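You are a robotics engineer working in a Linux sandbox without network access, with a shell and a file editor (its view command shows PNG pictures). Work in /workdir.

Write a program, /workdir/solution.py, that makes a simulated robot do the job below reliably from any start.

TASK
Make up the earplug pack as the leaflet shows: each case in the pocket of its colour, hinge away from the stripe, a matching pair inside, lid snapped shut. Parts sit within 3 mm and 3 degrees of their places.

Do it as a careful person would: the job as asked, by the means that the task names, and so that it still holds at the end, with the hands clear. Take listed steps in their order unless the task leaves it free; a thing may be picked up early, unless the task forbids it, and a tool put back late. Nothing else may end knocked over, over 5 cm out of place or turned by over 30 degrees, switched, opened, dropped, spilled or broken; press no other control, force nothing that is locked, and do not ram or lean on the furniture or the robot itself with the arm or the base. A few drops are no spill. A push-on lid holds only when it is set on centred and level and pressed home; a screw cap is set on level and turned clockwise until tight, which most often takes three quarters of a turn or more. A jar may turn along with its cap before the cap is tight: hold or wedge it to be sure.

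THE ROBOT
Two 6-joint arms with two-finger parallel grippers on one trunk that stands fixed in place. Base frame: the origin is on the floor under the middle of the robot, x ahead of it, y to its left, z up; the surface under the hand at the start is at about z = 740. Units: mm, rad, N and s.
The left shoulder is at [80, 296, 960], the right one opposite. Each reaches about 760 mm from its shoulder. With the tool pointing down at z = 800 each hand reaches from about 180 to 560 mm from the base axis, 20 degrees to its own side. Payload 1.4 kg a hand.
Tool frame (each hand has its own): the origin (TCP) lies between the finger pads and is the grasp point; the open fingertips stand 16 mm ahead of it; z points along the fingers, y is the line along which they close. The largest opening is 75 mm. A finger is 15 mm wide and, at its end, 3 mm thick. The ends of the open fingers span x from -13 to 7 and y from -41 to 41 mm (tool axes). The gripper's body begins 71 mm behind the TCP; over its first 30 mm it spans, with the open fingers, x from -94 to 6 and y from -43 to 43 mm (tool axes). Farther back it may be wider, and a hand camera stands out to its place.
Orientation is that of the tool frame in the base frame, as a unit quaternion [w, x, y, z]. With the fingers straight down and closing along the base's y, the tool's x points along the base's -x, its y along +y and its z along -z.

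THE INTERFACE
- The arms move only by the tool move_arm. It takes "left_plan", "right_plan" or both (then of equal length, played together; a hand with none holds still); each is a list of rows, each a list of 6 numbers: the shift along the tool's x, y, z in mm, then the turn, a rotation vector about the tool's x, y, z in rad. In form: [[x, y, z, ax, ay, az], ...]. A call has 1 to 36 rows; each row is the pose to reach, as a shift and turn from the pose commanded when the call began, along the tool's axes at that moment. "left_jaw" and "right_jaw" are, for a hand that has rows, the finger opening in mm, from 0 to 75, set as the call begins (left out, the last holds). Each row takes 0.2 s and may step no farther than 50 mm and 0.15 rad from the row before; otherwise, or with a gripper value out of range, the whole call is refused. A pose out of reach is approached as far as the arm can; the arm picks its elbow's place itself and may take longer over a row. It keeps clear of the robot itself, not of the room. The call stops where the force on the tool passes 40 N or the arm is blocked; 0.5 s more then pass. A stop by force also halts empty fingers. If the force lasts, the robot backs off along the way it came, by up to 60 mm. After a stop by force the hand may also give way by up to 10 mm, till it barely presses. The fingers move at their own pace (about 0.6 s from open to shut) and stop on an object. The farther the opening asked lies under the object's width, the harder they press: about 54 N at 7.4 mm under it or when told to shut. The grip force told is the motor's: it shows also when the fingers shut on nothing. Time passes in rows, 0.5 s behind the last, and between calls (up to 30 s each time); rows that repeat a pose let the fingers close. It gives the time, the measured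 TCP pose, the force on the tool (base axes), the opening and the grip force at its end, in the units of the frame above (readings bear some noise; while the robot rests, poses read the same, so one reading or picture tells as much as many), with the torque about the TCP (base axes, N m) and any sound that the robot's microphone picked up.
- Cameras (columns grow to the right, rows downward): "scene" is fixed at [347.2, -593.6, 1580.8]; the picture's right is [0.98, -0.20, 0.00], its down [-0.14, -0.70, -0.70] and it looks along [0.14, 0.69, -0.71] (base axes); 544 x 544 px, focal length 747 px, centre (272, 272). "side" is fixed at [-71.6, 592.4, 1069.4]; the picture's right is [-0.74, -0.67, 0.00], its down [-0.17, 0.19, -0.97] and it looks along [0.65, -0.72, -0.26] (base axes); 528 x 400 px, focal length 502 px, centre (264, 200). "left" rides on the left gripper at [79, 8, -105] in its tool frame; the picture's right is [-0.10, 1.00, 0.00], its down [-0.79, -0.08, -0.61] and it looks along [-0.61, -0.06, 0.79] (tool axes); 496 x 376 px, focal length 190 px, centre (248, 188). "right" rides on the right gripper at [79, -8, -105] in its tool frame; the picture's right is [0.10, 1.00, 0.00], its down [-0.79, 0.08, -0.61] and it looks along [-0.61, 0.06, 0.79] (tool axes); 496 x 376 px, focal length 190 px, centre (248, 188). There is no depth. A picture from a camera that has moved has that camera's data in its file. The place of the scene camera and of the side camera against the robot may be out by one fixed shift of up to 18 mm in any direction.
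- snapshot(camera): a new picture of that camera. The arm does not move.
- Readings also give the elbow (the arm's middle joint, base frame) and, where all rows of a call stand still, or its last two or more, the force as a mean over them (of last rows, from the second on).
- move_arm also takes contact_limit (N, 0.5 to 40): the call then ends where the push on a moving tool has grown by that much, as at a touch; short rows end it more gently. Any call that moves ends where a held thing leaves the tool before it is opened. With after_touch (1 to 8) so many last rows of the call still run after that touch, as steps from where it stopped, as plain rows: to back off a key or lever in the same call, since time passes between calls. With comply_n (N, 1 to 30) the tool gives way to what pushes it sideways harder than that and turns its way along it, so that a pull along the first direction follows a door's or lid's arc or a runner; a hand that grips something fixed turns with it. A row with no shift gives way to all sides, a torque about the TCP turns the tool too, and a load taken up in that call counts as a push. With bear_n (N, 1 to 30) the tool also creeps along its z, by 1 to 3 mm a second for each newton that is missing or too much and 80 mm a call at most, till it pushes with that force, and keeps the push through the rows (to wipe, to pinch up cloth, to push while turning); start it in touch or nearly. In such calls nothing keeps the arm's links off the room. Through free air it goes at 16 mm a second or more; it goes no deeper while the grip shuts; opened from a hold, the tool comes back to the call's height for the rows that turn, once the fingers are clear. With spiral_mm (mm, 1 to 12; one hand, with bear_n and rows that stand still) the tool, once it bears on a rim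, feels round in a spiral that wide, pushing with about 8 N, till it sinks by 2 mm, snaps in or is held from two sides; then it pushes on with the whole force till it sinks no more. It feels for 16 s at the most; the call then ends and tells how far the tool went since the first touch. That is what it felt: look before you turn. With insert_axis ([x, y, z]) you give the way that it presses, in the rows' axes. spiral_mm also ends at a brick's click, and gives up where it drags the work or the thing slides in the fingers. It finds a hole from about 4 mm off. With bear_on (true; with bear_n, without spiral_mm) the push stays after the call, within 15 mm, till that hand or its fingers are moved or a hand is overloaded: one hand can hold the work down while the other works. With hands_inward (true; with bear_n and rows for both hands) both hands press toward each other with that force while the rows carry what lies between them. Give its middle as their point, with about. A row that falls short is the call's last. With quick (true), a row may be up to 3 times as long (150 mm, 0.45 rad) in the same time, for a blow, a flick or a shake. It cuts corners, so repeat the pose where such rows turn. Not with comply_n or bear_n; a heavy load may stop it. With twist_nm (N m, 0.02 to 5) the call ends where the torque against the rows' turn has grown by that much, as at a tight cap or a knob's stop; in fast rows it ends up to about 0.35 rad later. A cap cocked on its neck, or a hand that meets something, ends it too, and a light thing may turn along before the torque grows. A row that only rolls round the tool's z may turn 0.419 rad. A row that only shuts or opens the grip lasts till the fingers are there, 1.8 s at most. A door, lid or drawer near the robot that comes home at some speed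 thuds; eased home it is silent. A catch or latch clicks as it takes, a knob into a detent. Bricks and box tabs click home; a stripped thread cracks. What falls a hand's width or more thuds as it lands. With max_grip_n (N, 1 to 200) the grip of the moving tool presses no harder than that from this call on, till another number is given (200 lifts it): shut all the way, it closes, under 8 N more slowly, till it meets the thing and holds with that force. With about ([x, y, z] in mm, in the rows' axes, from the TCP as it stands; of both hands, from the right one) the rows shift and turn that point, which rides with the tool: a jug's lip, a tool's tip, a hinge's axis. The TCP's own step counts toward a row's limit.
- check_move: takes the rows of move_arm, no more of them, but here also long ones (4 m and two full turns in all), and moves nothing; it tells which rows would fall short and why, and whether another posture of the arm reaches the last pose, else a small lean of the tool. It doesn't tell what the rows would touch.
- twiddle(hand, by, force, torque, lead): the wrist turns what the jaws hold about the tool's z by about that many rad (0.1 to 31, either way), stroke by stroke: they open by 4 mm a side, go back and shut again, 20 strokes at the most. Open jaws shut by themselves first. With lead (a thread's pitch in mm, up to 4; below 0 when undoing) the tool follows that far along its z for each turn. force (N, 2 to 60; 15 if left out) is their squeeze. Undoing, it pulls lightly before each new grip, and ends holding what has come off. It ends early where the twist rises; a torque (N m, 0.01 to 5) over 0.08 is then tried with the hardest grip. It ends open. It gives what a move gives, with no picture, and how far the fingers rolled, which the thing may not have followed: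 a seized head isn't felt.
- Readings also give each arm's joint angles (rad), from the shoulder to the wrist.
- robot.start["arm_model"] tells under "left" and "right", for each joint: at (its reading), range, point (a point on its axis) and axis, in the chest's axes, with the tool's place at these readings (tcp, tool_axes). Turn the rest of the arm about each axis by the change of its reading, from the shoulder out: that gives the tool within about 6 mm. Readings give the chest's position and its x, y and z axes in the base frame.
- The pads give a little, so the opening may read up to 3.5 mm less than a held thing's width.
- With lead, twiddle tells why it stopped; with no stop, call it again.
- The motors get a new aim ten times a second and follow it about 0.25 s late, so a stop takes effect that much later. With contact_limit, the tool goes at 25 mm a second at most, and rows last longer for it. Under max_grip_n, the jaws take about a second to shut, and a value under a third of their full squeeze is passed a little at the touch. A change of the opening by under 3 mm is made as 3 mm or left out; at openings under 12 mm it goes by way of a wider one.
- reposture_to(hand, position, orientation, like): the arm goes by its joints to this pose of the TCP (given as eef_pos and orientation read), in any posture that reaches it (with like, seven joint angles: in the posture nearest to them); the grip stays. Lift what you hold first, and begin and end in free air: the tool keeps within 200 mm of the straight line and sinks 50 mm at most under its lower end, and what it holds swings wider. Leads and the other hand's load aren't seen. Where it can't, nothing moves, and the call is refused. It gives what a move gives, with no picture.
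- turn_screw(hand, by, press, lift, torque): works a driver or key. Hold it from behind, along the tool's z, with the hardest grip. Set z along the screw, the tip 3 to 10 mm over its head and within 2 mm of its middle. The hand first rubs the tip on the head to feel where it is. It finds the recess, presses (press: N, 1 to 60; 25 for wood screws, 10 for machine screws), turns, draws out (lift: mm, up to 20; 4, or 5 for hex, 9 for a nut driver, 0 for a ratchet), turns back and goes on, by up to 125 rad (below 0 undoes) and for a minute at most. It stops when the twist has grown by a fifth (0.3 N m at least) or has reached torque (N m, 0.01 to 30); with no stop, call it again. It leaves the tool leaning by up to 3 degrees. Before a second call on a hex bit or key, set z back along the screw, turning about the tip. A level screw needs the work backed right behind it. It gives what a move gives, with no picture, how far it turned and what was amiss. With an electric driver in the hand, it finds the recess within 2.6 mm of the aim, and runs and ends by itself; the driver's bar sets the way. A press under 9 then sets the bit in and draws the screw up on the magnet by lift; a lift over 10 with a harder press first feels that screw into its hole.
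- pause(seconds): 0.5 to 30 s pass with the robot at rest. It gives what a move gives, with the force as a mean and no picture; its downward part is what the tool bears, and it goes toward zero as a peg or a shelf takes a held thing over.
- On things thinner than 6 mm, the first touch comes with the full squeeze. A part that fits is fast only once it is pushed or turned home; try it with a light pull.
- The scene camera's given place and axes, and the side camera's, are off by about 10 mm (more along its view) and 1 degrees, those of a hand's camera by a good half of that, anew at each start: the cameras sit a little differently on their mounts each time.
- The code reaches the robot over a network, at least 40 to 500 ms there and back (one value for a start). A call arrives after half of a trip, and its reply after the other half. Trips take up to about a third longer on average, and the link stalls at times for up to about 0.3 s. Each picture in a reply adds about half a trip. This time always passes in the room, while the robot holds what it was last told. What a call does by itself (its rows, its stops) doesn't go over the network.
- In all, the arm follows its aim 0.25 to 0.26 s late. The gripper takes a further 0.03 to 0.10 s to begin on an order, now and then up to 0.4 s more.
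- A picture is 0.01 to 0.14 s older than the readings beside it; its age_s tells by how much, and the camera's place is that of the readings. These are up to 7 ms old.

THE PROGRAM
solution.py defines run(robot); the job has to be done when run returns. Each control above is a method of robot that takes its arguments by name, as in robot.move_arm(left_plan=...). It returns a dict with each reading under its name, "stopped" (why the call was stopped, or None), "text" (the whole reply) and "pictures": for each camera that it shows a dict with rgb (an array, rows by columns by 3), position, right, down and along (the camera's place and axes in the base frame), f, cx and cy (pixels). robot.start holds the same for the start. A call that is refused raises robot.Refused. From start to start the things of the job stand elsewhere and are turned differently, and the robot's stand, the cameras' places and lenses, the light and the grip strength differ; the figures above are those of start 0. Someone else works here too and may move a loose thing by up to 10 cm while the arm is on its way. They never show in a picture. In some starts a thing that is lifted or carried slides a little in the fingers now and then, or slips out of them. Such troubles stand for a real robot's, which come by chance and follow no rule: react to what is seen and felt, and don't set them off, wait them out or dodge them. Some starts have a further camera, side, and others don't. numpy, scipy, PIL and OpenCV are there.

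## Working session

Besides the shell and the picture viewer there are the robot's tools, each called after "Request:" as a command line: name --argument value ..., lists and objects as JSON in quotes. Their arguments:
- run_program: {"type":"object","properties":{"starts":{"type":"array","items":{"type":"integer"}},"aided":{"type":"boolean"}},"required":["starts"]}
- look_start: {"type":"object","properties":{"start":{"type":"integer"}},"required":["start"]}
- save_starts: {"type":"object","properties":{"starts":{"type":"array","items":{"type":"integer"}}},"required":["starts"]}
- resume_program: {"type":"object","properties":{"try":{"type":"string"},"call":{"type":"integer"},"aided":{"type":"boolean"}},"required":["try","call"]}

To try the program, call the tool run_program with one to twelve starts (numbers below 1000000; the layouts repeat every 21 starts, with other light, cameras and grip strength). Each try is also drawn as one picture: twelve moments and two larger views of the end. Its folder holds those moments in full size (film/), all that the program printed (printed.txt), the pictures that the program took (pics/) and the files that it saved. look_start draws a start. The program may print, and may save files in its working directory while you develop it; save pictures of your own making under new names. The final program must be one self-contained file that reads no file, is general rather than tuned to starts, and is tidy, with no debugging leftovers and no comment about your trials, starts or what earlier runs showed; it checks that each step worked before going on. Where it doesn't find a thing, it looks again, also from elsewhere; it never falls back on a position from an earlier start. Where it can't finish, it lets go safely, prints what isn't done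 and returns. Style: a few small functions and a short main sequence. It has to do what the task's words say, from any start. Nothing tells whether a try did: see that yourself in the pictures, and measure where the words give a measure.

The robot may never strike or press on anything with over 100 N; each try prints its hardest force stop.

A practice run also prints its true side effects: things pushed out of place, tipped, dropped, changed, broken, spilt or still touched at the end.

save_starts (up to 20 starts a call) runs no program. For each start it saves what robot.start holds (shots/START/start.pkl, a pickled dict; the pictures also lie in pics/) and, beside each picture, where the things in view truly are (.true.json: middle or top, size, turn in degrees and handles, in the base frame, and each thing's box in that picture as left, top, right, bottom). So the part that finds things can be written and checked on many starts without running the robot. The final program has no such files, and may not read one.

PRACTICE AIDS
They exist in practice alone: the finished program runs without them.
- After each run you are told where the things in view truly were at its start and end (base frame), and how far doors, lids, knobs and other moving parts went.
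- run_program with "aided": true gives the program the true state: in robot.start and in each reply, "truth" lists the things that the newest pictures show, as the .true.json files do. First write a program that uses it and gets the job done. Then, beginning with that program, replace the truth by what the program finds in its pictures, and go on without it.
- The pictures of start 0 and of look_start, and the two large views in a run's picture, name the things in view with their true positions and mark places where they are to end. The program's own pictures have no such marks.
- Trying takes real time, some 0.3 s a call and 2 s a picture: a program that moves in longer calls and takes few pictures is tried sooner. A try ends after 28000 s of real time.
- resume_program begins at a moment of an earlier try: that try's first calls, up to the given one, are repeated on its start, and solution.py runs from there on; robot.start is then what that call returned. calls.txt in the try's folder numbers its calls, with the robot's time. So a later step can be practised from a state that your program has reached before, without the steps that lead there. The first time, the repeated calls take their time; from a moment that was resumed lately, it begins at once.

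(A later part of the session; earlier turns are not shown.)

View /workdir/v/a.png

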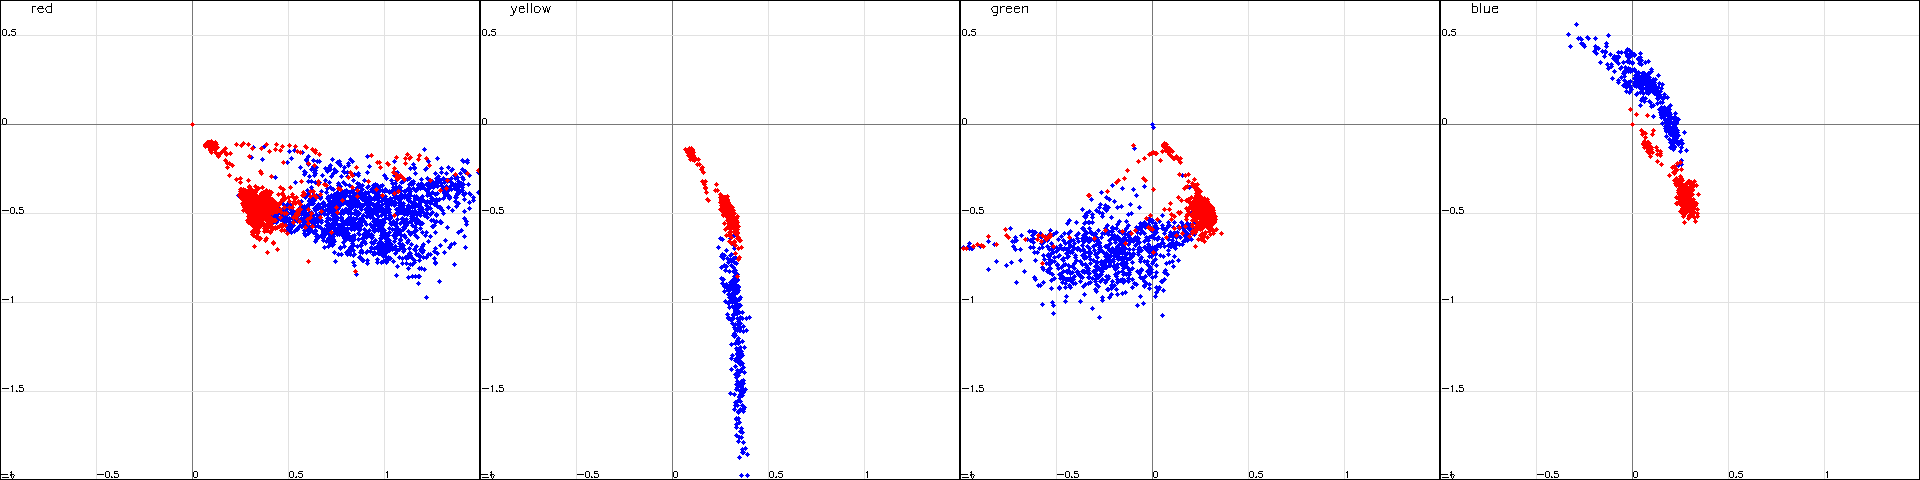

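```bash
cd /workdir && ls && cat p1_geom.py && cat p3_view.py
```

```text
base0.py
base1.py
cams.pkl
dev.py
e1.py
e2.py
e3.py
e4.py
e5.py
kin.py
mont.py
p1_geom.py
p3_view.py
pics
runs
shots
solution.py
start0
t1.py
t2.py
t3.py
t4.py
v
"""Makes up the earplug pack: cases into their pockets, a pair of plugs into each, lids shut."""
import cv2
import numpy as np
from scipy.spatial.transform import Rotation

cv2.setNumThreads(1)

# ---------------------------------------------------------------- poses (4 x 4 matrices, mm)


def turn(vector):
    return Rotation.from_rotvec(vector).as_matrix()


def turn_vector(matrix):
    return Rotation.from_matrix(matrix[:3, :3]).as_rotvec()


def pose(position=(0, 0, 0), axes=np.eye(3)):
    result = np.eye(4)
    result[:3, :3], result[:3, 3] = axes, position
    return result


def step_pose(step):
    """The pose that a shift and a rotation vector lead to."""
    return pose(step[:3], turn(step[3:6]))


def flat_pose(x, y, z, yaw=0.0):
    return pose((x, y, z), turn([0, 0, yaw]))


def inverse(frame):
    return pose(-frame[:3, :3].T @ frame[:3, 3], frame[:3, :3].T)


def apply(frame, points):
    return np.asarray(points, float) @ frame[:3, :3].T + frame[:3, 3]


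def shifted(frame, shift):
    return pose(frame[:3, 3] + shift, frame[:3, :3])


def yaw_of(frame):
    """The heading of a frame, judged by its y axis."""
    return np.arctan2(-frame[0, 1], frame[1, 1])


def hand_axes(lean, yaw=0.0, roll=0.0):
    """Fingers down and closing along y, leant outward, rolled about x and turned about z."""
    return turn([0, 0, yaw]) @ turn([roll, 0, 0]) @ turn([0, -lean, 0]) @ np.diag([-1.0, 1, -1])


# ---------------------------------------------------------------- pictures and outline fitting

COLOURS = ("red", "yellow", "green", "blue")


def ramp(value, low, high):
    return np.clip((value - low) / (high - low), 0, 1)


class View:
    """A picture, its camera's pose, and how much each pixel looks like each material."""

    def __init__(self, picture):
        self.rgb = picture["rgb"].astype(np.float32)
        self.focal = picture["f"]
        self.centre = np.array([picture["cx"], picture["cy"]]) - 0.5
        axes = np.column_stack([picture[name] for name in ("right", "down", "along")])
        self.camera = pose(picture["position"], Rotation.from_matrix(axes).as_matrix())
        self.hidden = np.zeros(self.rgb.shape[:2], np.uint8)
        soft = cv2.GaussianBlur(self.rgb, (0, 0), 0.7) + 3
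        warm, cold = np.log(soft[..., 0] / soft[..., 1]), np.log(soft[..., 2] / soft[..., 1])
        light = soft.max(axis=2)
        lit = ramp(light, 10, 18)
        self.looks = {
            "red": ramp(warm, 0.6, 0.9) * ramp(cold, -1.3, -1.0) * lit,
            "yellow": ramp(cold, -0.8, -1.15) * ramp(warm, -0.1, 0.1) * ramp(warm, 0.85, 0.65) * lit,
            "green": ramp(warm, -0.1, -0.45) * ramp(cold, 0.0, -0.2) * lit,
            "blue": ramp(cold, -0.05, 0.25) * ramp(warm, 0.1, -0.1) * lit,
            "wood": ramp(warm - cold, 0.42, 0.6) * ramp(warm, 0.0, 0.12) * ramp(warm, 0.7, 0.55)
            * ramp(cold, -1.1, -0.85) * ramp(light, 20, 45),
            "white": ramp(np.hypot(warm - 0.1, cold + 0.15), 0.36, 0.22) * ramp(light, 35, 80),
            "dark": ramp(light, 85, 50),
        }
        self.looks["paint"] = np.max([self.looks[colour] for colour in COLOURS], axis=0)

    def project(self, points):
        """Pixels of points given in the camera's frame."""
        return self.centre + self.focal * points[..., :2] / np.maximum(points[..., 2:], 5.0)

    def pixels(self, points):
        return self.project(apply(inverse(self.camera), points))

    def on_plane(self, pixels, height):
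        """Where the rays of these pixels meet a level plane."""
        rays = np.insert((np.asarray(pixels) - self.centre) / self.focal, 2, 1.0, axis=-1)
        rays = rays @ self.camera[:3, :3].T
        return self.camera[:3, 3] + rays * (height - self.camera[2, 3]) / np.minimum(rays[..., 2:], -1e-3)

    def shows(self, pixels):
        return sample(1 - self.hidden, pixels, cv2.INTER_NEAREST) > 0

    def cover(self, mask, points, margin):
        """Marks the outline of a convex body (camera frame) in a mask."""
        hull = np.round(cv2.convexHull(self.project(points).astype(np.float32))).astype(np.int32)
        cv2.fillConvexPoly(mask, hull, 1)
        if margin:
            cv2.polylines(mask, [hull], True, 1, 2 * margin)


def sample(image, pixels, how=cv2.INTER_LINEAR):
    spots = np.asarray(pixels, np.float32)
    values = cv2.remap(image, spots.reshape(len(spots), -1, 2), None, how)
    return values.reshape(spots.shape[:-1] + image.shape[2:])


def edge_points(view, corners, edges, spacing=3.0):
    """Spreads points over edges (pairs of corner numbers, the inside on their right in the picture).

    Gives each point's edge and its share of the way along it."""
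    first, last = corners[edges[:, 0]], corners[edges[:, 1]]
    counts = np.ceil(np.linalg.norm(view.project(last) - view.project(first), axis=1) / spacing)
    counts = np.clip(counts, 1, 40).astype(int)
    which = np.repeat(np.arange(len(edges)), counts)
    rank = np.arange(len(which)) - np.repeat(np.cumsum(counts) - counts, counts)
    ahead = np.minimum(first[which, 2], last[which, 2]) > 15
    return which[ahead], ((rank + 0.5) / counts[which])[ahead]


def find_edges(view, pixels, normals, inside, reach):
    """Seeks, along each normal, the edge at which the given material ends: its offset and trust."""
    steps = np.arange(-2 * reach - 6, 2 * reach + 7) / 2
    spots = pixels[:, None] + steps[:, None] * normals[:, None]
    along = 0.8 * normals[:, None, ::-1] * [1, -1]
    colour = sum(sample(view.rgb, spots + k * along) for k in (-1, 0, 1)) / 3
    look = np.zeros(spots.shape[:2])
    for name in set(inside):
        look[inside == name] = sample(view.looks[name], spots[inside == name])
    count = len(steps) - 12

    def at(values, *shifts):
        return sum(values[:, 6 + k:6 + k + count] for k in shifts) / len(shifts)

    within, beyond = at(colour, -3, -4), at(colour, 3, 4)
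    change = at(colour, 1, 2) - at(colour, -1, -2)
    strength = np.linalg.norm(change / (within + beyond + 24), axis=2)
    darker = ramp(within.sum(axis=2) / (beyond.sum(axis=2) + 1), 1.3, 1.9) * np.isin(inside, ("wood", "white"))[:, None]
    ends = np.maximum(at(look, -3, -4, -5) - at(look, 3, 4, 5), at(look, -3, -4, -5) * darker)
    seen = view.shows(spots)
    score = ends * np.sqrt(ramp(strength, 0.03, 0.5)) * (at(seen * 1.0, -4, 0, 4) == 1)
    best = np.argmax(score * (1 - 0.4 * (steps[6:-6] / reach) ** 2), axis=1)
    rows = np.arange(len(pixels))[:, None]
    near = colour[rows, best[:, None] + np.arange(2, 11)]
    span = near[:, -2:].mean(axis=1) - near[:, :2].mean(axis=1)
    slope = np.maximum(np.einsum("nkc,nc->nk", np.diff(near, axis=1), span), 0) ** 2 + 1e-9
    fine = slope @ (np.arange(8) - 3.5) / slope.sum(axis=1) / 2
    return steps[6:-6][best] + fine, ramp(score[rows[:, 0], best], 0.12, 0.5)


class Outline:
    """Points on the edges that a model shows in a view."""

    def __init__(self, view, corners, edges, inside, keep=None):
        which, share = edge_points(view, corners, edges)
        self.view, self.edges, self.share, self.inside = view, edges[which], share[:, None], inside[which]
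        self.pixels = self.place(corners)
        ends = view.project(corners[self.edges])
        way = ends[:, 1] - ends[:, 0]
        self.normals = way[:, ::-1] * [1, -1] / (np.linalg.norm(way, axis=1, keepdims=True) + 1e-9)
        if len(which):
            good = view.shows(self.pixels) & (keep(self.pixels, which) if keep else True)
            for name in ("edges", "share", "inside", "pixels", "normals"):
                setattr(self, name, getattr(self, name)[good])

    def place(self, corners):
        return self.view.project(corners[self.edges[:, 0]] * (1 - self.share) + corners[self.edges[:, 1]] * self.share)

    def best_shift(self, reach):
        """The shift in the picture that best brings the outline onto its materials' borders."""
        steps = np.arange(-reach, reach + 1, 2.0)
        shifts = np.stack(np.meshgrid(steps, steps), axis=-1).reshape(-1, 2)
        score = np.zeros(len(shifts))
        for name in set(self.inside):
            chosen = np.flatnonzero(self.inside == name)[::2]
            spots, out = self.pixels[chosen] + shifts[:, None], 2.5 * self.normals[chosen]
            look = self.view.looks[name]
            gain = (sample(look, spots - out) - sample(look, spots + out)) * self.view.shows(spots + out)
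            score += gain.sum(axis=1) * (2 if name == "paint" else 1)
        return shifts[np.argmax(score * (1 - 0.1 * (shifts ** 2).sum(axis=1) / reach ** 2))]


def fit(models, spread, reaches, search=0):
    """Fits numbers to the outlines seen. A model is (view, corners(numbers), outline(corners)).

    The numbers start at zero and are held there by their spread. Gives them, the share of the
    outline that was found, and their remaining covariance."""
    spread = np.asarray(spread, float)
    numbers, share, information = np.zeros(len(spread)), 0.0, np.diag(spread ** -2.0)
    for reach in ([None] if search else []) + list(reaches):
        slopes, gaps, trusts = [], [], []
        for view, corners, outline_of in models:
            outline = outline_of(corners(numbers))
            if len(outline.pixels) < 4:
                continue
            if reach is None:
                gap, trust = outline.normals @ outline.best_shift(search), np.ones(len(outline.pixels))
            else:
                gap, trust = find_edges(view, outline.pixels, outline.normals, outline.inside, reach)
            moved = [outline.place(corners(numbers + nudge)) - outline.pixels for nudge in np.diag(spread * 0.01)]
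            slopes.append(np.einsum("knc,nc->nk", moved, outline.normals) / (spread * 0.01))
            gaps.append(gap), trusts.append(trust)
        if not gaps:
            return numbers, 0.0, np.diag(spread ** 2)
        slope, gap, trust = np.vstack(slopes), np.concatenate(gaps), np.concatenate(trusts)
        change, scale = np.zeros(len(spread)), max(0.4, (reach or 20) / 4)
        for widen in (4, 2, 1, 1):
            miss = gap - slope @ change
            weight = trust / (1 + (miss / (widen * scale)) ** 2) ** 2 / (2 * scale) ** 2
            information = slope.T * weight @ slope + np.diag(spread ** -2.0)
            change = np.linalg.solve(information, slope.T * weight @ gap - numbers / spread ** 2)
        numbers = numbers + change
        share = float(np.mean((trust > 0.3) & (np.abs(gap - slope @ change) < 1.0)))
    return numbers, share, np.linalg.inv(information)


def hull_edges(view, corners, numbers):
    hull = numbers[cv2.convexHull(view.project(corners[numbers]).astype(np.float32), returnPoints=False)[:, 0]]
    return np.column_stack([hull, np.roll(hull, -1)])


def body_outline(view, corners, parts, material):
    """The outline of a body made of convex parts (each a list of corner numbers)."""
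    hulls = [hull_edges(view, corners, part) for part in parts]
    owner = np.concatenate([np.full(len(hull), k) for k, hull in enumerate(hulls)])

    def outermost(pixels, which):
        good = np.ones(len(pixels), bool)
        for k, part in enumerate(parts if len(parts) > 1 else []):
            mask = np.zeros_like(view.hidden)
            view.cover(mask, corners[part], 2)
            good &= (owner[which] == k) | (sample(mask, pixels, cv2.INTER_NEAREST) == 0)
        return good

    return Outline(view, corners, np.vstack(hulls), np.full(len(owner), material), outermost)
```

```bash
cd /workdir && cat base1.py && cat dev.py && cat t2.py && cat t3.py && cat mont.py
```

```text
import numpy as np, pickle, os, time
from scipy.spatial.transform import Rotation as Rot
def rv(v): return Rot.from_rotvec(v).as_matrix()
def lg(R): return Rot.from_matrix(R).as_rotvec()
DOWN=np.diag([-1.,1,-1])
def tool(pitch=0,yaw=0,roll=0):
    return rv([0,0,np.radians(yaw)])@rv([np.radians(roll),0,0])@rv([0,-np.radians(pitch),0])@DOWN
def qm(q): return Rot.from_quat([q[1],q[2],q[3],q[0]]).as_matrix()
LOG=[]
def rec(tag,r,**k):
    d={a:b for a,b in r.items() if a!='text' or r.get('stopped')}
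    d.update(k); d['tag']=tag
    LOG.append(d)
def dump():
    pickle.dump(LOG,open('log.pkl','wb'))
IDX=[0,1,3,4,5,6]
class K:
    def __init__(s,m):
        s.at=np.array(m['at'])[IDX];s.rng=np.array(m['range'])[IDX];s.pt=np.array(m['point'])[IDX]+[0,0,960];s.ax=np.array(m['axis'])[IDX]
        s.ax/=np.linalg.norm(s.ax,axis=1)[:,None]
        s.tcp=np.array(m['tcp'])+[0,0,960];u,_,v=np.linalg.svd(np.array(m['tool_axes']).T);s.R=u@v
    def fk(s,q,jac=False):
        R=np.eye(3);t=np.zeros(3);A=[];P=[]
        rs=rv(s.ax*(q-s.at)[:,None])
        for i in range(6):
            A.append(R@s.ax[i]);P.append(R@s.pt[i]+t)
            t=R@(s.pt[i]-rs[i]@s.pt[i])+t;R=R@rs[i]
        p=R@s.tcp+t
        if jac: return p,R@s.R,np.vstack([np.cross(A,p-np.array(P)).T,np.array(A).T])
        return p,R@s.R
    def ik(s,p,R,q0=None):
        q=(s.at if q0 is None else q0).copy();W=np.array([1,1,1,200,200,200.])
        for _ in range(40):
            a,b,J=s.fk(q,True);e=np.r_[p-a,lg(R@b.T)]*W
            if np.linalg.norm(e)<0.01: break
            J=J*W[:,None];d=np.linalg.solve(J.T@J+4*np.eye(6),J.T@e)
            q=np.clip(q+d*min(1,0.4/np.abs(d).max()),s.rng[:,0],s.rng[:,1])
        return q,np.linalg.norm(e)
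BAND=np.array([6,23,16,16,13,14])*1e-3
class Arm:
    def __init__(s,robot,side):
        s.robot=robot;s.side=side;s.r=robot.start;s.k=K(robot.start['arm_model'][side])
        s.p=np.array(s.r[side+'_eef_pos']);s.R=qm(s.r[side+'_orientation'])
    def meas(s): return np.array(s.r[s.side+'_eef_pos']),qm(s.r[s.side+'_orientation'])
    @property
    def q(s): return np.array(s.r[s.side+'_joint angles'])[IDX]
    def play(s,qs,jaw=None,tag='',**kw):
        P=[s.k.fk(q) for q in qs]
        kw[s.side+'_plan']=[np.r_[s.R.T@(p-s.p),lg(s.R.T@R)].tolist() for p,R in P]
        if jaw is not None: kw[s.side+'_jaw']=jaw
        q0=s.q;p0=s.meas()[0]
        s.r=s.robot.move_arm(**kw)
        s.p,s.R=P[-1]
        if s.r['stopped']:
            print(tag,s.r['stopped']);s.p,s.R=s.meas()
        rec(tag,s.r,side=s.side,qs=np.array(qs),q0=q0,p0=p0)
    def go(s,p,R,step=20,jaw=None,tag='',**kw):
        p=np.array(p,float);p0,R0=s.meas();w=lg(R@R0.T)
        n=int(min(30,max(2,np.ceil(np.linalg.norm(p-p0)/step),np.ceil(np.linalg.norm(w)/0.06))))
        q=s.q;Q=[q]
        for i in range(n):
            f=(1-np.cos(np.pi*(i+1)/n))/2
            q,e=s.k.ik(p0+(p-p0)*f,rv(w*f)@R0,q);Q.append(q)
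        if e>1: print('unreachable',tag,e)
        Q=np.array(Q);dq=np.diff(Q,axis=0);sg=np.clip(dq/0.001,-1,1)
        rows=[Q[0]+BAND*sg[0]*0.8]+list(Q[1:]+BAND*sg);rows+=[rows[-1]]*2+[Q[-1]]
        s.play(rows,jaw,tag,**kw)
        LOG[-1]['goal']=(p,R,Q[-1])
    def snap(s,cam=None,tag=''):
        r=s.robot.snapshot(camera=cam or s.side); rec(tag,r,side=s.side,read=s.meas(),q=s.q,jaw=s.r[s.side+'_gripper_width']); return r
import pickle,json,glob,time,os,sys
exec(open('/workdir/p1_geom.py').read());exec(open('/workdir/p3_view.py').read())
from mont import up,gam,grid,scatter
np.set_printoptions(precision=2,suppress=True,linewidth=200)
def qm(q): return Rotation.from_quat([q[1],q[2],q[3],q[0]]).as_matrix()
def handpics(run):
    L=pickle.load(open(f'runs/{run}/log.pkl','rb'))
    return [dict(tag=d['tag'],side=c,pic=p,read=pose(*d['read']),jaw=d['jaw'],q=d['q'],run=run) for d in L[1:] for c,p in d.get('pictures',{}).items() if c in('left','right') and 'read' in d]
def startpics(i):
    s=pickle.load(open(f'shots/{i}/start.pkl','rb'))
    return [dict(tag='s',side=c,pic=s['pictures'][c],read=pose(s[c+'_eef_pos'],qm(s[c+'_orientation'])),jaw=s[c+'_gripper_width'],run=i) for c in('left','right')]
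def boardy(i):
    ys=[t['centre'][1] for f in glob.glob(f'shots/{i%21}/pics/*.true.json') for t in json.load(open(f))['things'] if t['name']=='tinted case']
    return (min(ys)+max(ys))/2
def draw(view,outs,s=2,g=0.7,meas=3):
    im=gam(up(view.rgb[:,:,::-1].astype(np.uint8),s),g).copy()
    for o in outs:
        if len(o.pixels)==0: continue
        gap,tr=find_edges(view,o.pixels,o.normals,o.inside,meas)
        for p,n,d,t in zip(o.pixels,o.normals,gap,tr):
            c=(0,255,0) if t>0.3 and abs(d)<1 else (0,0,255) if t>0.3 else (255,0,255)
            a=((p+0.5)*s-0.5)
            if s>=4: cv2.circle(im,tuple(np.round(a).astype(int).tolist()),1,c,-1)
            else: im[int(np.clip(round(a[1]),0,im.shape[0]-1)),int(np.clip(round(a[0]),0,im.shape[1]-1))]=c
    return im
def ortho(view,xr,yr,z,s):
    X,Y=np.meshgrid(np.arange(xr[1],xr[0],-1/s),np.arange(yr[1],yr[0],-1/s),indexing='ij')
    return sample(view.rgb,view.pixels(np.stack([X,Y,0*X+z],-1)),cv2.INTER_CUBIC).clip(0,255)
def rect(x0,x1,y0,y1,z,n=(1,1)):
    c=np.array([[x0,y0,z],[x0,y1,z],[x1,y1,z],[x1,y0,z]],float)
    return np.vstack([np.linspace(c[i],c[(i+1)%4],n[i%2],endpoint=False) for i in range(4)])
def rrect(hx,hy,r,z,n=4):
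    out=[]
    for k,(sx,sy) in enumerate([(-1,-1),(-1,1),(1,1),(1,-1)]):
        a=np.radians(270-90*k-np.linspace(0,90,n))
        out.append(np.c_[sx*(hx-r)+r*np.cos(a),sy*(hy-r)+r*np.sin(a),np.full(n,z)])
    return np.vstack(out)
def ba(items,g0,gs,iters=(3,2,2,2),names=None):
    """items: list of dict(models=[(view,corners(x,g),outline(c))], x, spread)"""
    g=np.array(g0,float);gs=np.array(gs,float);G=len(g)
    for reach in iters:
        lin=[]
        for it in items:
            A=[];B=[];D=[];T=[]
            for v,cor,ol in it['models']:
                o=ol(cor(it['x'],g))
                if len(o.pixels)<4: continue
                d,t=find_edges(v,o.pixels,o.normals,o.inside,reach)
                sp=np.array(it['spread'],float)
                A.append(np.array([((o.place(cor(it['x']+e,g))-o.pixels)*o.normals).sum(1) for e in np.diag(sp*.01)]).reshape(len(sp),len(d)).T/(sp*.01))
                B.append(np.array([((o.place(cor(it['x'],g+e))-o.pixels)*o.normals).sum(1) for e in np.diag(gs*.01)]).T/(gs*.01))
                D.append(d);T.append(t)
            lin.append((np.vstack(A),np.vstack(B),np.concatenate(D),np.concatenate(T)) if D else None)
        dg=np.zeros(G);dx=[np.zeros(len(it['x'])) for it in items]
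        for wid in (4,2,1,1):
            S=np.diag(gs**-2.);r=-(g-g0)/gs**2;keep=[];res=[]
            for it,l,x in zip(items,lin,dx):
                if l is None: keep.append(None);continue
                A,B,d,t=l;m=d-A@x-B@dg;w=t/(1+(m/(.5*wid))**2)**2;sp=np.array(it['spread'],float)
                Hi=np.linalg.inv(A.T*w@A+np.diag(sp**-2.));C=A.T*w@B;b=A.T*w@d-it['x']/sp**2
                S+=B.T*w@B-C.T@Hi@C;r+=B.T*w@d-C.T@Hi@b;keep.append((Hi,C,b));res.append(m[t>.3])
            dg=np.linalg.solve(S,r);dx=[k[0]@(k[2]-k[1]@dg) if k else x for k,x in zip(keep,dx)]
        g+=dg
        for it,x in zip(items,dx): it['x']=it['x']+x
    res=np.concatenate(res);sd=np.sqrt(np.diag(np.linalg.inv(S)))
    print('median |res|',np.median(abs(res)),'inl',np.mean(abs(res)<1),len(res))
    print(' '.join(f'{n}={a:.2f}({b:.2f})' for n,a,b in zip(names or range(G),g,sd)))
    return g
from dev import *
names='tx ty thx thy tz tr s0 s1 shy pitch sz b0 b1 bhy bh bx by bp bhx bhyy f cx cy'.split()
g0=np.array([30,0,33.3,114.2,8,4.2,1,11,17,55,8.05,-9.5,4,9.3,10.9,-72,60,48,109.6,279,1,0,0.]);gs=np.array([1,.001,1,1,1,2,1,1,1,.001,.5,3,3,3,3,1,.001,.001,1,1,.0001,.001,.001]);gs[0]=.001
def fixture(g):
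    G=dict(zip(names,g))
    L=[(rect(-G['bhx']+G['bx']+72,G['bhx']+G['bx']+72,-G['bhyy'],G['bhyy'],0,(14,6)),'wood'),(rrect(G['thx'],G['thy'],G['tr'],G['tz'])+[G['tx'],G['ty'],0],'white')]
    t=L[1][0];L[1]=(np.vstack([t[:4],np.linspace(t[3],t[4],7)[1:-1],t[4:12],np.linspace(t[11],t[12],7)[1:-1],t[12:]]),'white')
    L+=[(rect(G['s0'],G['s1'],k*G['pitch']-G['shy'],k*G['pitch']+G['shy'],G['sz'])+[0,G['ty'],0],'paint') for k in(-1.5,-.5,.5,1.5)]
    S=[np.vstack([rect(G['b0'],G['b1'],-G['bhy'],G['bhy'],z) for z in(0,G['bh'])])+[-72,s*(G['by']+k*G['bp']),0] for s in(-1,1) for k in range(4)]
    return L,S
L,S=fixture(g0);E=[];I=[];k=0
for l,m in L:
    i=np.arange(len(l));E.append(np.c_[k+i,k+np.roll(i,-1)]);I+=[m]*len(l);k+=len(l)
E=np.vstack(E);I=np.array(I);parts=[k+8*j+np.arange(8) for j in range(8)]
def pts(g):
    L,S=fixture(g);return np.vstack([l for l,_ in L]+S)
def outl(v,c):
    H=[hull_edges(v,c,p)[:,::-1] for p in parts if c[p,2].min()>20]
    e=np.vstack([E]+H);return Outline(v,c,e,np.r_[I,np.full(len(e)-len(E),'wood')])
if __name__=='__main__':
  items=[];H=[]
  for run in('007_start0','007_start18'):
    for h in handpics(run):
        if h['tag'][0]=='l': continue
        v=View(h['pic']);v.camera=shifted(v.camera,[-510,-80,-751]);v.hidden[250:]=1
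        C=pts(g0)
        x,sh,cov=fit([(v,lambda x:apply(inverse(v.camera@step_pose(x)),C),lambda c:outl(v,c))],[10,10,10,.06,.06,.06],[14,10,8,6,3,2],search=30)
        def cor(x,g,v=v):
            c=apply(inverse(v.camera@step_pose(x)),pts(g));c[:,:2]=c[:,:2]*g[-3]+c[:,2:]*g[-2:]/190;return c
        items.append(dict(models=[(v,cor,lambda c,v=v:outl(v,c))],x=x,spread=[10,10,10,.06,.06,.06],h=h,sh=sh))
  print([(it['h']['tag'],round(it['sh'],2)) for it in items if it['sh']<.55])
  good=[it for it in items if it['sh']>.4]
  g=ba(good,g0,gs,names=names)
  out=[]
  for it in good:
    v,cor,ol=it['models'][0];h=it['h'];h['cam']=v.camera@step_pose(it['x']);out.append(h)
  pickle.dump(out,open('cams.pkl','wb'))
  gs[-3:]=[.02,2,2];ba(good,g0,gs,names=names);print(repr(g))
  cv2.imwrite('v/a.png',grid([draw(it['models'][0][0],[it['models'][0][2](it['models'][0][1](it['x'],g))],s=2)[:440] for it in good if it['h']['tag'] in('p0','s5','p2') ],2))
from dev import *
H=pickle.load(open('cams.pkl','rb'))
names='dx hx hy r h rb lh lr hz hxx ang lhx lhy lb'.split()
g0=np.array([0,17.5,17.5,6,10.4,1,5.5,6,10.2,18,146.3,17.5,17.5,1]);gs=np.array([1,1,1,2,1,1,2,2,1,1,3,1,1,1.])
def case(g):
    G=dict(zip(names,g))
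    base=np.vstack([rrect(G['hx']-G['rb'],G['hy']-G['rb'],G['r']-G['rb'],0),rrect(G['hx'],G['hy'],G['r'],1.5),rrect(G['hx'],G['hy'],G['r'],G['h'])])
    lid=np.vstack([rrect(G['lhx'],G['lhy'],G['lr'],G['h']),rrect(G['lhx'],G['lhy'],G['lr'],G['h']+G['lh']-1.5),rrect(G['lhx']-G['lb'],G['lhy']-G['lb'],G['lr']-G['lb'],G['h']+G['lh'])])
    p=np.array([G['hxx'],0,G['h']]);lid=(lid-p)@turn([0,np.radians(G['ang']),0]).T+p
    return np.vstack([base,lid])+[G['dx'],0,0]
parts=[np.arange(48),48+np.arange(48)]
items=[]
for h in H:
    v=View(h['pic']);v.camera=h['cam'];v.hidden[190:]=1;Ci=inverse(v.camera)
    for col,y in (('red',165),('green',235),('blue',-165),('yellow',-235)):
        c=apply(Ci,[25,y,0])
        if c[2]<30 or np.linalg.norm(c)>170: continue
        items.append(dict(models=[(v,lambda x,g,Ci=Ci,y=y:apply(Ci,case(g)+[25,y,0]+x),lambda c,v=v,col=col:body_outline(v,c,parts,col))],x=np.zeros(3),spread=[.15,.15,.15],h=h,col=col))
g=ba(items,g0,gs,names=names,iters=(4,3,2,2))
ims=[]
for it in items[::4][:12]:
    v,cor,ol=it['models'][0];o=ol(cor(it['x'],g))
    if len(o.pixels)<20: continue
    c=np.clip(o.pixels.mean(0),[60,55],[436,300]).astype(int);ims.append(draw(v,[o],s=4)[4*c[1]-220:4*c[1]+220,4*c[0]-240:4*c[0]+240])
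names='dz x0 r0 x1 r1 x2 r2 x3 r3 x4 r4 x5 r5 tilt'.split()
g0=np.array([14.7,-12,4.7,-10.5,5.5,-3.5,5.6,2,5.2,7,4.3,12,1.5,0]);gs=np.array([1,1,1,.01,1,.01,1,1,1,1,1,1,1,3.])
def plug(g):
    a=np.arange(16)*np.pi/8
    return np.vstack([np.c_[np.full(16,x),r*np.cos(a),r*np.sin(a)] for x,r in g[1:13].reshape(-1,2)])@turn([0,np.radians(g[-1]),0]).T+[0,0,g[0]]
items=[]
for h in H:
    v=View(h['pic']);v.camera=h['cam'];v.hidden[190:]=1;Ci=inverse(v.camera)
    for col,y in zip('blue red green yellow green red blue yellow'.split(),(204,156,108,60,-60,-108,-156,-204)):
        c=apply(Ci,[-72,y,0])
        if c[2]<30 or np.linalg.norm(c)>170: continue
        it=dict(models=[(v,lambda x,g,Ci=Ci,y=y:apply(Ci,plug(g)+[-72,y,0]+x),lambda c,v=v,col=col:body_outline(v,c,[np.arange(96)],col))],x=np.zeros(3),spread=[.15,.15,.15],h=h,col=col)
        if len(it['models'][0][2](it['models'][0][1](it['x'],g0)).pixels)>12: items.append(it)
g=ba(items,g0,gs,names=names,iters=(3,2,2,2))
ims=ims[:8]
for it in items[::7][:4]:
    v,cor,ol=it['models'][0];o=ol(cor(it['x'],g))
    c=np.clip(o.pixels.mean(0),[30,28],[466,300]).astype(int);ims.append(draw(v,[o],s=8)[8*c[1]-220:8*c[1]+220,8*c[0]-240:8*c[0]+240])
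cv2.imwrite('v/a.png',grid(ims,4))
import sys,pickle,cv2,numpy as np
def up(im,s): return cv2.resize(im,None,fx=s,fy=s,interpolation=cv2.INTER_CUBIC)
def gam(im,g=0.7):
    return (255*(im/255.)**g).astype(np.uint8)
def grid(ims,n,s=1):
    ims=[up(i,s) if s!=1 else i for i in ims]
    while len(ims)%n: ims.append(np.zeros_like(ims[0]))
    return np.vstack([np.hstack(ims[r*n:r*n+n]) for r in range(len(ims)//n)])
def pics(run,cam=None):
    L=pickle.load(open(f'runs/{run}/log.pkl','rb'))
    return [(d,p) for d in L[1:] for c,p in d.get('pictures',{}).items() if cam in(None,c)]
def scatter(series,xr,yr,size=(300,260),title=''):
    W,H=size;im=np.full((H,W,3),255,np.uint8)
    f=lambda x,y:(int((x-xr[0])/(xr[1]-xr[0])*W),int(H-(y-yr[0])/(yr[1]-yr[0])*H))
    for r,ax in((xr,0),(yr,1)):
        st=10**np.floor(np.log10((r[1]-r[0])/3));st*=[1,2,5][int(np.searchsorted([9,18],(r[1]-r[0])/st))]
        for v in np.arange(np.ceil(r[0]/st),r[1]/st)*st:
            c=(120,120,120) if abs(v)<1e-9 else (225,225,225)
            if ax==0: cv2.line(im,f(v,yr[0]),f(v,yr[1]),c);cv2.putText(im,'%g'%v,(f(v,0)[0],H-3),0,0.3,(0,0,0))
            else: cv2.line(im,f(xr[0],v),f(xr[1],v),c);cv2.putText(im,'%g'%v,(1,f(0,v)[1]),0,0.3,(0,0,0))
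    for (x,y),c in zip(series,[(255,0,0),(0,0,255),(0,150,0),(200,0,200),(0,160,200),(0,0,0)]*3):
        for a,b in zip(x,y): cv2.circle(im,f(a,b),2,c,-1)
    cv2.putText(im,title,(30,12),0,0.45,(0,0,0));cv2.rectangle(im,(0,0),(W-1,H-1),(0,0,0))
    return im
```

View /workdir/start0/pics/000_scene.png

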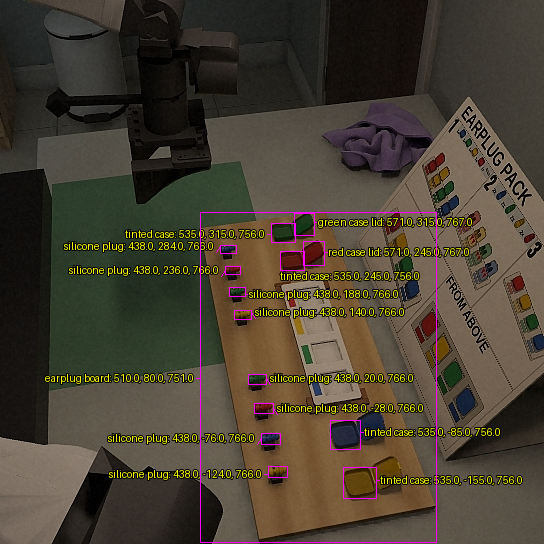

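```bash
cd /workdir && ls runs runs/007_start0 runs/007_start0/pics | head -120; ls shots/0 shots/0/pics; cat shots/0/pics/*scene.true.json | head -c 3000; cat solution.py
```

```text
runs:
003_start1
004_start0
005_start0
005_start2
006_start0
006_start3
007_start0
007_start18
008_start5

runs/007_start0:
calls.txt
film
film.png
log.pkl
pics
printed.txt
solution.py

runs/007_start0/pics:
000_left.json
000_left.png
000_right.json
000_right.png
000_scene.json
000_scene.png
000_side.json
000_side.png
004_left.json
004_left.png
006_left.json
006_left.png
009_left.json
009_left.png
011_left.json
011_left.png
014_left.json
014_left.png
016_left.json
016_left.png
019_left.json
019_left.png
021_left.json
021_left.png
024_left.json
024_left.png
026_left.json
026_left.png
029_left.json
029_left.png
031_left.json
031_left.png
036_left.json
036_left.png
038_left.json
038_left.png
041_left.json
041_left.png
043_left.json
043_left.png
046_left.json
046_left.png
048_left.json
048_left.png
053_left.json
053_left.png
055_left.json
055_left.png
058_left.json
058_left.png
060_left.json
060_left.png
063_left.json
063_left.png
068_left.json
068_left.png
070_left.json
070_left.png
075_left.json
075_left.png
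078_left.json
078_left.png
080_left.json
080_left.png
083_left.json
083_left.png
085_left.json
085_left.png
091_right.json
091_right.png
093_right.json
093_right.png
095_right.json
095_right.png
098_right.json
098_right.png
101_right.json
101_right.png
103_right.json
103_right.png
106_right.json
106_right.png
108_right.json
108_right.png
110_right.json
110_right.png
shots/0:
pics
start.pkl

shots/0/pics:
000_left.json
000_left.png
000_left.true.json
000_right.json
000_right.png
000_right.true.json
000_scene.json
000_scene.png
000_scene.true.json
000_side.json
000_side.png
000_side.true.json
{"time_s": 0.0, "things": [{"name": "tinted case", "centre": [535.0, 245.0, 756.0], "size": [35.0, 35.0, 10.0], "yaw": -90.0, "tilt": 0, "foot_top_z": [751.0, 762.0], "box": [280, 251, 304, 270]}, {"name": "silicone plug", "centre": [438.0, -28.0, 766.0], "size": [11.0, 24.0, 11.0], "yaw": -90.0, "tilt": 0, "foot_top_z": [760.0, 771.0], "box": [254, 403, 273, 413]}, {"name": "silicone plug", "centre": [438.0, 236.0, 766.0], "size": [11.0, 24.0, 11.0], "yaw": -90.0, "tilt": 0, "foot_top_z": [760.0, 771.0], "box": [225, 266, 240, 274]}, {"name": "tinted case", "centre": [535.0, -155.0, 756.0], "size": [35.0, 35.0, 10.0], "yaw": -90.0, "tilt": 0, "foot_top_z": [751.0, 762.0], "box": [343, 467, 376, 498]}, {"name": "silicone plug", "centre": [438.0, 140.0, 766.0], "size": [11.0, 24.0, 11.0], "yaw": -90.0, "tilt": 0, "foot_top_z": [760.0, 771.0], "box": [234, 310, 251, 319]}, {"name": "silicone plug", "centre": [438.0, -124.0, 766.0], "size": [11.0, 24.0, 11.0], "yaw": -90.0, "tilt": 0, "foot_top_z": [760.0, 771.0], "box": [268, 466, 287, 477]}, {"name": "tinted case", "centre": [535.0, 315.0, 756.0], "size": [35.0, 35.0, 10.0], "yaw": -90.0, "tilt": 0, "foot_top_z": [751.0, 762.0], "box":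 [271, 223, 295, 242]}, {"name": "silicone plug", "centre": [438.0, 188.0, 766.0], "size": [11.0, 24.0, 11.0], "yaw": -90.0, "tilt": 0, "foot_top_z": [760.0, 771.0], "box": [229, 287, 245, 296]}, {"name": "silicone plug", "centre": [438.0, 20.0, 766.0], "size": [11.0, 24.0, 11.0], "yaw": -90.0, "tilt": 0, "foot_top_z": [760.0, 771.0], "box": [248, 374, 266, 384]}, {"name": "tinted case", "centre": [535.0, -85.0, 756.0], "size": [35.0, 35.0, 10.0], "yaw": -90.0, "tilt": 0, "foot_top_z": [751.0, 762.0], "box": [330, 420, 360, 449]}, {"name": "silicone plug", "centre": [438.0, -76.0, 766.0], "size": [11.0, 24.0, 11.0], "yaw": -90.0, "tilt": 0, "foot_top_z": [760.0, 771.0], "box": [261, 433, 280, 444]}, {"name": "silicone plug", "centre": [438.0, 284.0, 766.0], "size": [11.0, 24.0, 11.0], "yaw": -90.0, "tilt": 0, "foot_top_z": [760.0, 771.0], "box": [220, 245, 236, 253]}, {"name": "red case lid", "centre": [571.0, 245.0, 767.0], "handles": [[584.0, 245.0, 780.0]], "moves": "turns", "axis": [0.0, 1.0, 0.0], "pivot": [553.0, 245.0, 761.0], "now": 146.3, "shut_open": [0.0, 170.0], "box": [303, 241, 324, 265]}, {"name": "green case lid", "centre": [571.0, 315.0, 767.0], "handles": [[584.0, 315.0, 780.0]], "moves": "turns", "axis": [0.0, 1.0, 0.0], "pivot": [553.0, 315.0, 761.0], "now": 146.3, "shut_open": [0.0, 170.0], "box": [294, 213, 314, 235]}, {"name": "earplug board", "centre": [510.0, 80.0, 751.0], "size": [560.0, 220.0, 22.0], "yaw": -90.0, "tilt": 0, "foot_top_z": [740.0, 762.0], "box": [200, 212, 436, 542]}, {"name": "yellow pyjama top", "centre": [480.0, -566.0, 768.0], "corners": [[389.0, -488.0, 753.0], [465.0, -677.0, 751.0], [597.0, -614.0, 748.0], [485.0, -466.0, 778.0]], "top_z": 813.0, "own_corners": [[417.0, -548.0, 742.0], [446.0, -635.0, 742.0], [476.0, import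 numpy as np, pickle, os, time
from scipy.spatial.transform import Rotation as Rot
def rv(v): return Rot.from_rotvec(v).as_matrix()
def lg(R): return Rot.from_matrix(R).as_rotvec()
DOWN=np.diag([-1.,1,-1])
def tool(pitch=0,yaw=0,roll=0):
    return rv([0,0,np.radians(yaw)])@rv([np.radians(roll),0,0])@rv([0,-np.radians(pitch),0])@DOWN
def qm(q): return Rot.from_quat([q[1],q[2],q[3],q[0]]).as_matrix()
LOG=[]
def rec(tag,r,**k):
    d={a:b for a,b in r.items() if a!='text' or r.get('stopped')}
    d.update(k); d['tag']=tag
    LOG.append(d)
def dump():
    pickle.dump(LOG,open('log.pkl','wb'))
IDX=[0,1,3,4,5,6]
class K:
    def __init__(s,m):
        s.at=np.array(m['at'])[IDX];s.rng=np.array(m['range'])[IDX];s.pt=np.array(m['point'])[IDX]+[0,0,960];s.ax=np.array(m['axis'])[IDX]
        s.ax/=np.linalg.norm(s.ax,axis=1)[:,None]
        s.tcp=np.array(m['tcp'])+[0,0,960];u,_,v=np.linalg.svd(np.array(m['tool_axes']).T);s.R=u@v
    def fk(s,q,jac=False):
        R=np.eye(3);t=np.zeros(3);A=[];P=[]
        rs=rv(s.ax*(q-s.at)[:,None])
        for i in range(6):
            A.append(R@s.ax[i]);P.append(R@s.pt[i]+t)
            t=R@(s.pt[i]-rs[i]@s.pt[i])+t;R=R@rs[i]
        p=R@s.tcp+t
        if jac: return p,R@s.R,np.vstack([np.cross(A,p-np.array(P)).T,np.array(A).T])
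        return p,R@s.R
    def ik(s,p,R,q0=None):
        q=(s.at if q0 is None else q0).copy();W=np.array([1,1,1,200,200,200.])
        for _ in range(40):
            a,b,J=s.fk(q,True);e=np.r_[p-a,lg(R@b.T)]*W
            if np.linalg.norm(e)<0.01: break
            J=J*W[:,None];d=np.linalg.solve(J.T@J+4*np.eye(6),J.T@e)
            q=np.clip(q+d*min(1,0.4/np.abs(d).max()),s.rng[:,0],s.rng[:,1])
        return q,np.linalg.norm(e)
BAND=np.array([6,23,16,16,13,14])*1e-3
class Arm:
    def __init__(s,robot,side):
        s.robot=robot;s.side=side;s.r=robot.start;s.k=K(robot.start['arm_model'][side])
        s.p=np.array(s.r[side+'_eef_pos']);s.R=qm(s.r[side+'_orientation'])
    def meas(s): return np.array(s.r[s.side+'_eef_pos']),qm(s.r[s.side+'_orientation'])
    @property
    def q(s): return np.array(s.r[s.side+'_joint angles'])[IDX]
    def play(s,qs,jaw=None,tag='',**kw):
        P=[s.k.fk(q) for q in qs]
        kw[s.side+'_plan']=[np.r_[s.R.T@(p-s.p),lg(s.R.T@R)].tolist() for p,R in P]
        if jaw is not None: kw[s.side+'_jaw']=jaw
        q0=s.q;p0=s.meas()[0]
        s.r=s.robot.move_arm(**kw)
        s.p,s.R=P[-1]
        if s.r['stopped']:
            print(tag,s.r['stopped']);s.p,s.R=s.meas()
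        rec(tag,s.r,side=s.side,qs=np.array(qs),q0=q0,p0=p0)
    def go(s,p,R,step=20,jaw=None,tag='',**kw):
        p=np.array(p,float);p0,R0=s.meas();w=lg(R@R0.T)
        n=int(min(30,max(2,np.ceil(np.linalg.norm(p-p0)/step),np.ceil(np.linalg.norm(w)/0.06))))
        q=s.q;Q=[q]
        for i in range(n):
            f=(1-np.cos(np.pi*(i+1)/n))/2
            q,e=s.k.ik(p0+(p-p0)*f,rv(w*f)@R0,q);Q.append(q)
        if e>1: print('unreachable',tag,e)
        Q=np.array(Q);dq=np.diff(Q,axis=0);sg=np.clip(dq/0.001,-1,1)
        rows=[Q[0]+BAND*sg[0]*0.8]+list(Q[1:]+BAND*sg);rows+=[rows[-1]]*2+[Q[-1]]
        s.play(rows,jaw,tag,**kw)
        LOG[-1]['goal']=(p,R,Q[-1])
    def snap(s,cam=None,tag=''):
        r=s.robot.snapshot(camera=cam or s.side); rec(tag,r,side=s.side,read=s.meas(),q=s.q,jaw=s.r[s.side+'_gripper_width']); return r
def run(robot):
    rec('start',robot.start)
    L=Arm(robot,'left');c=robot.start['pictures']['side']
    p=c['position']+c['along']*215
    L.go([300,330,1000],tool(0),tag='a')
    for yaw,jaw,pit in ((35,75,0),(35,20,0),(35,0,0),(80,0,0),(125,0,0),(125,20,0),(125,50,0),(-10,30,0),(-50,30,0),(-50,0,0),(35,30,40)):
        L.go(p,tool(pit,yaw=yaw),jaw=jaw,tag='f');L.snap('side',tag=f'y{yaw}j{jaw}p{pit}');L.snap(tag=f'y{yaw}j{jaw}')
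    dump()
```

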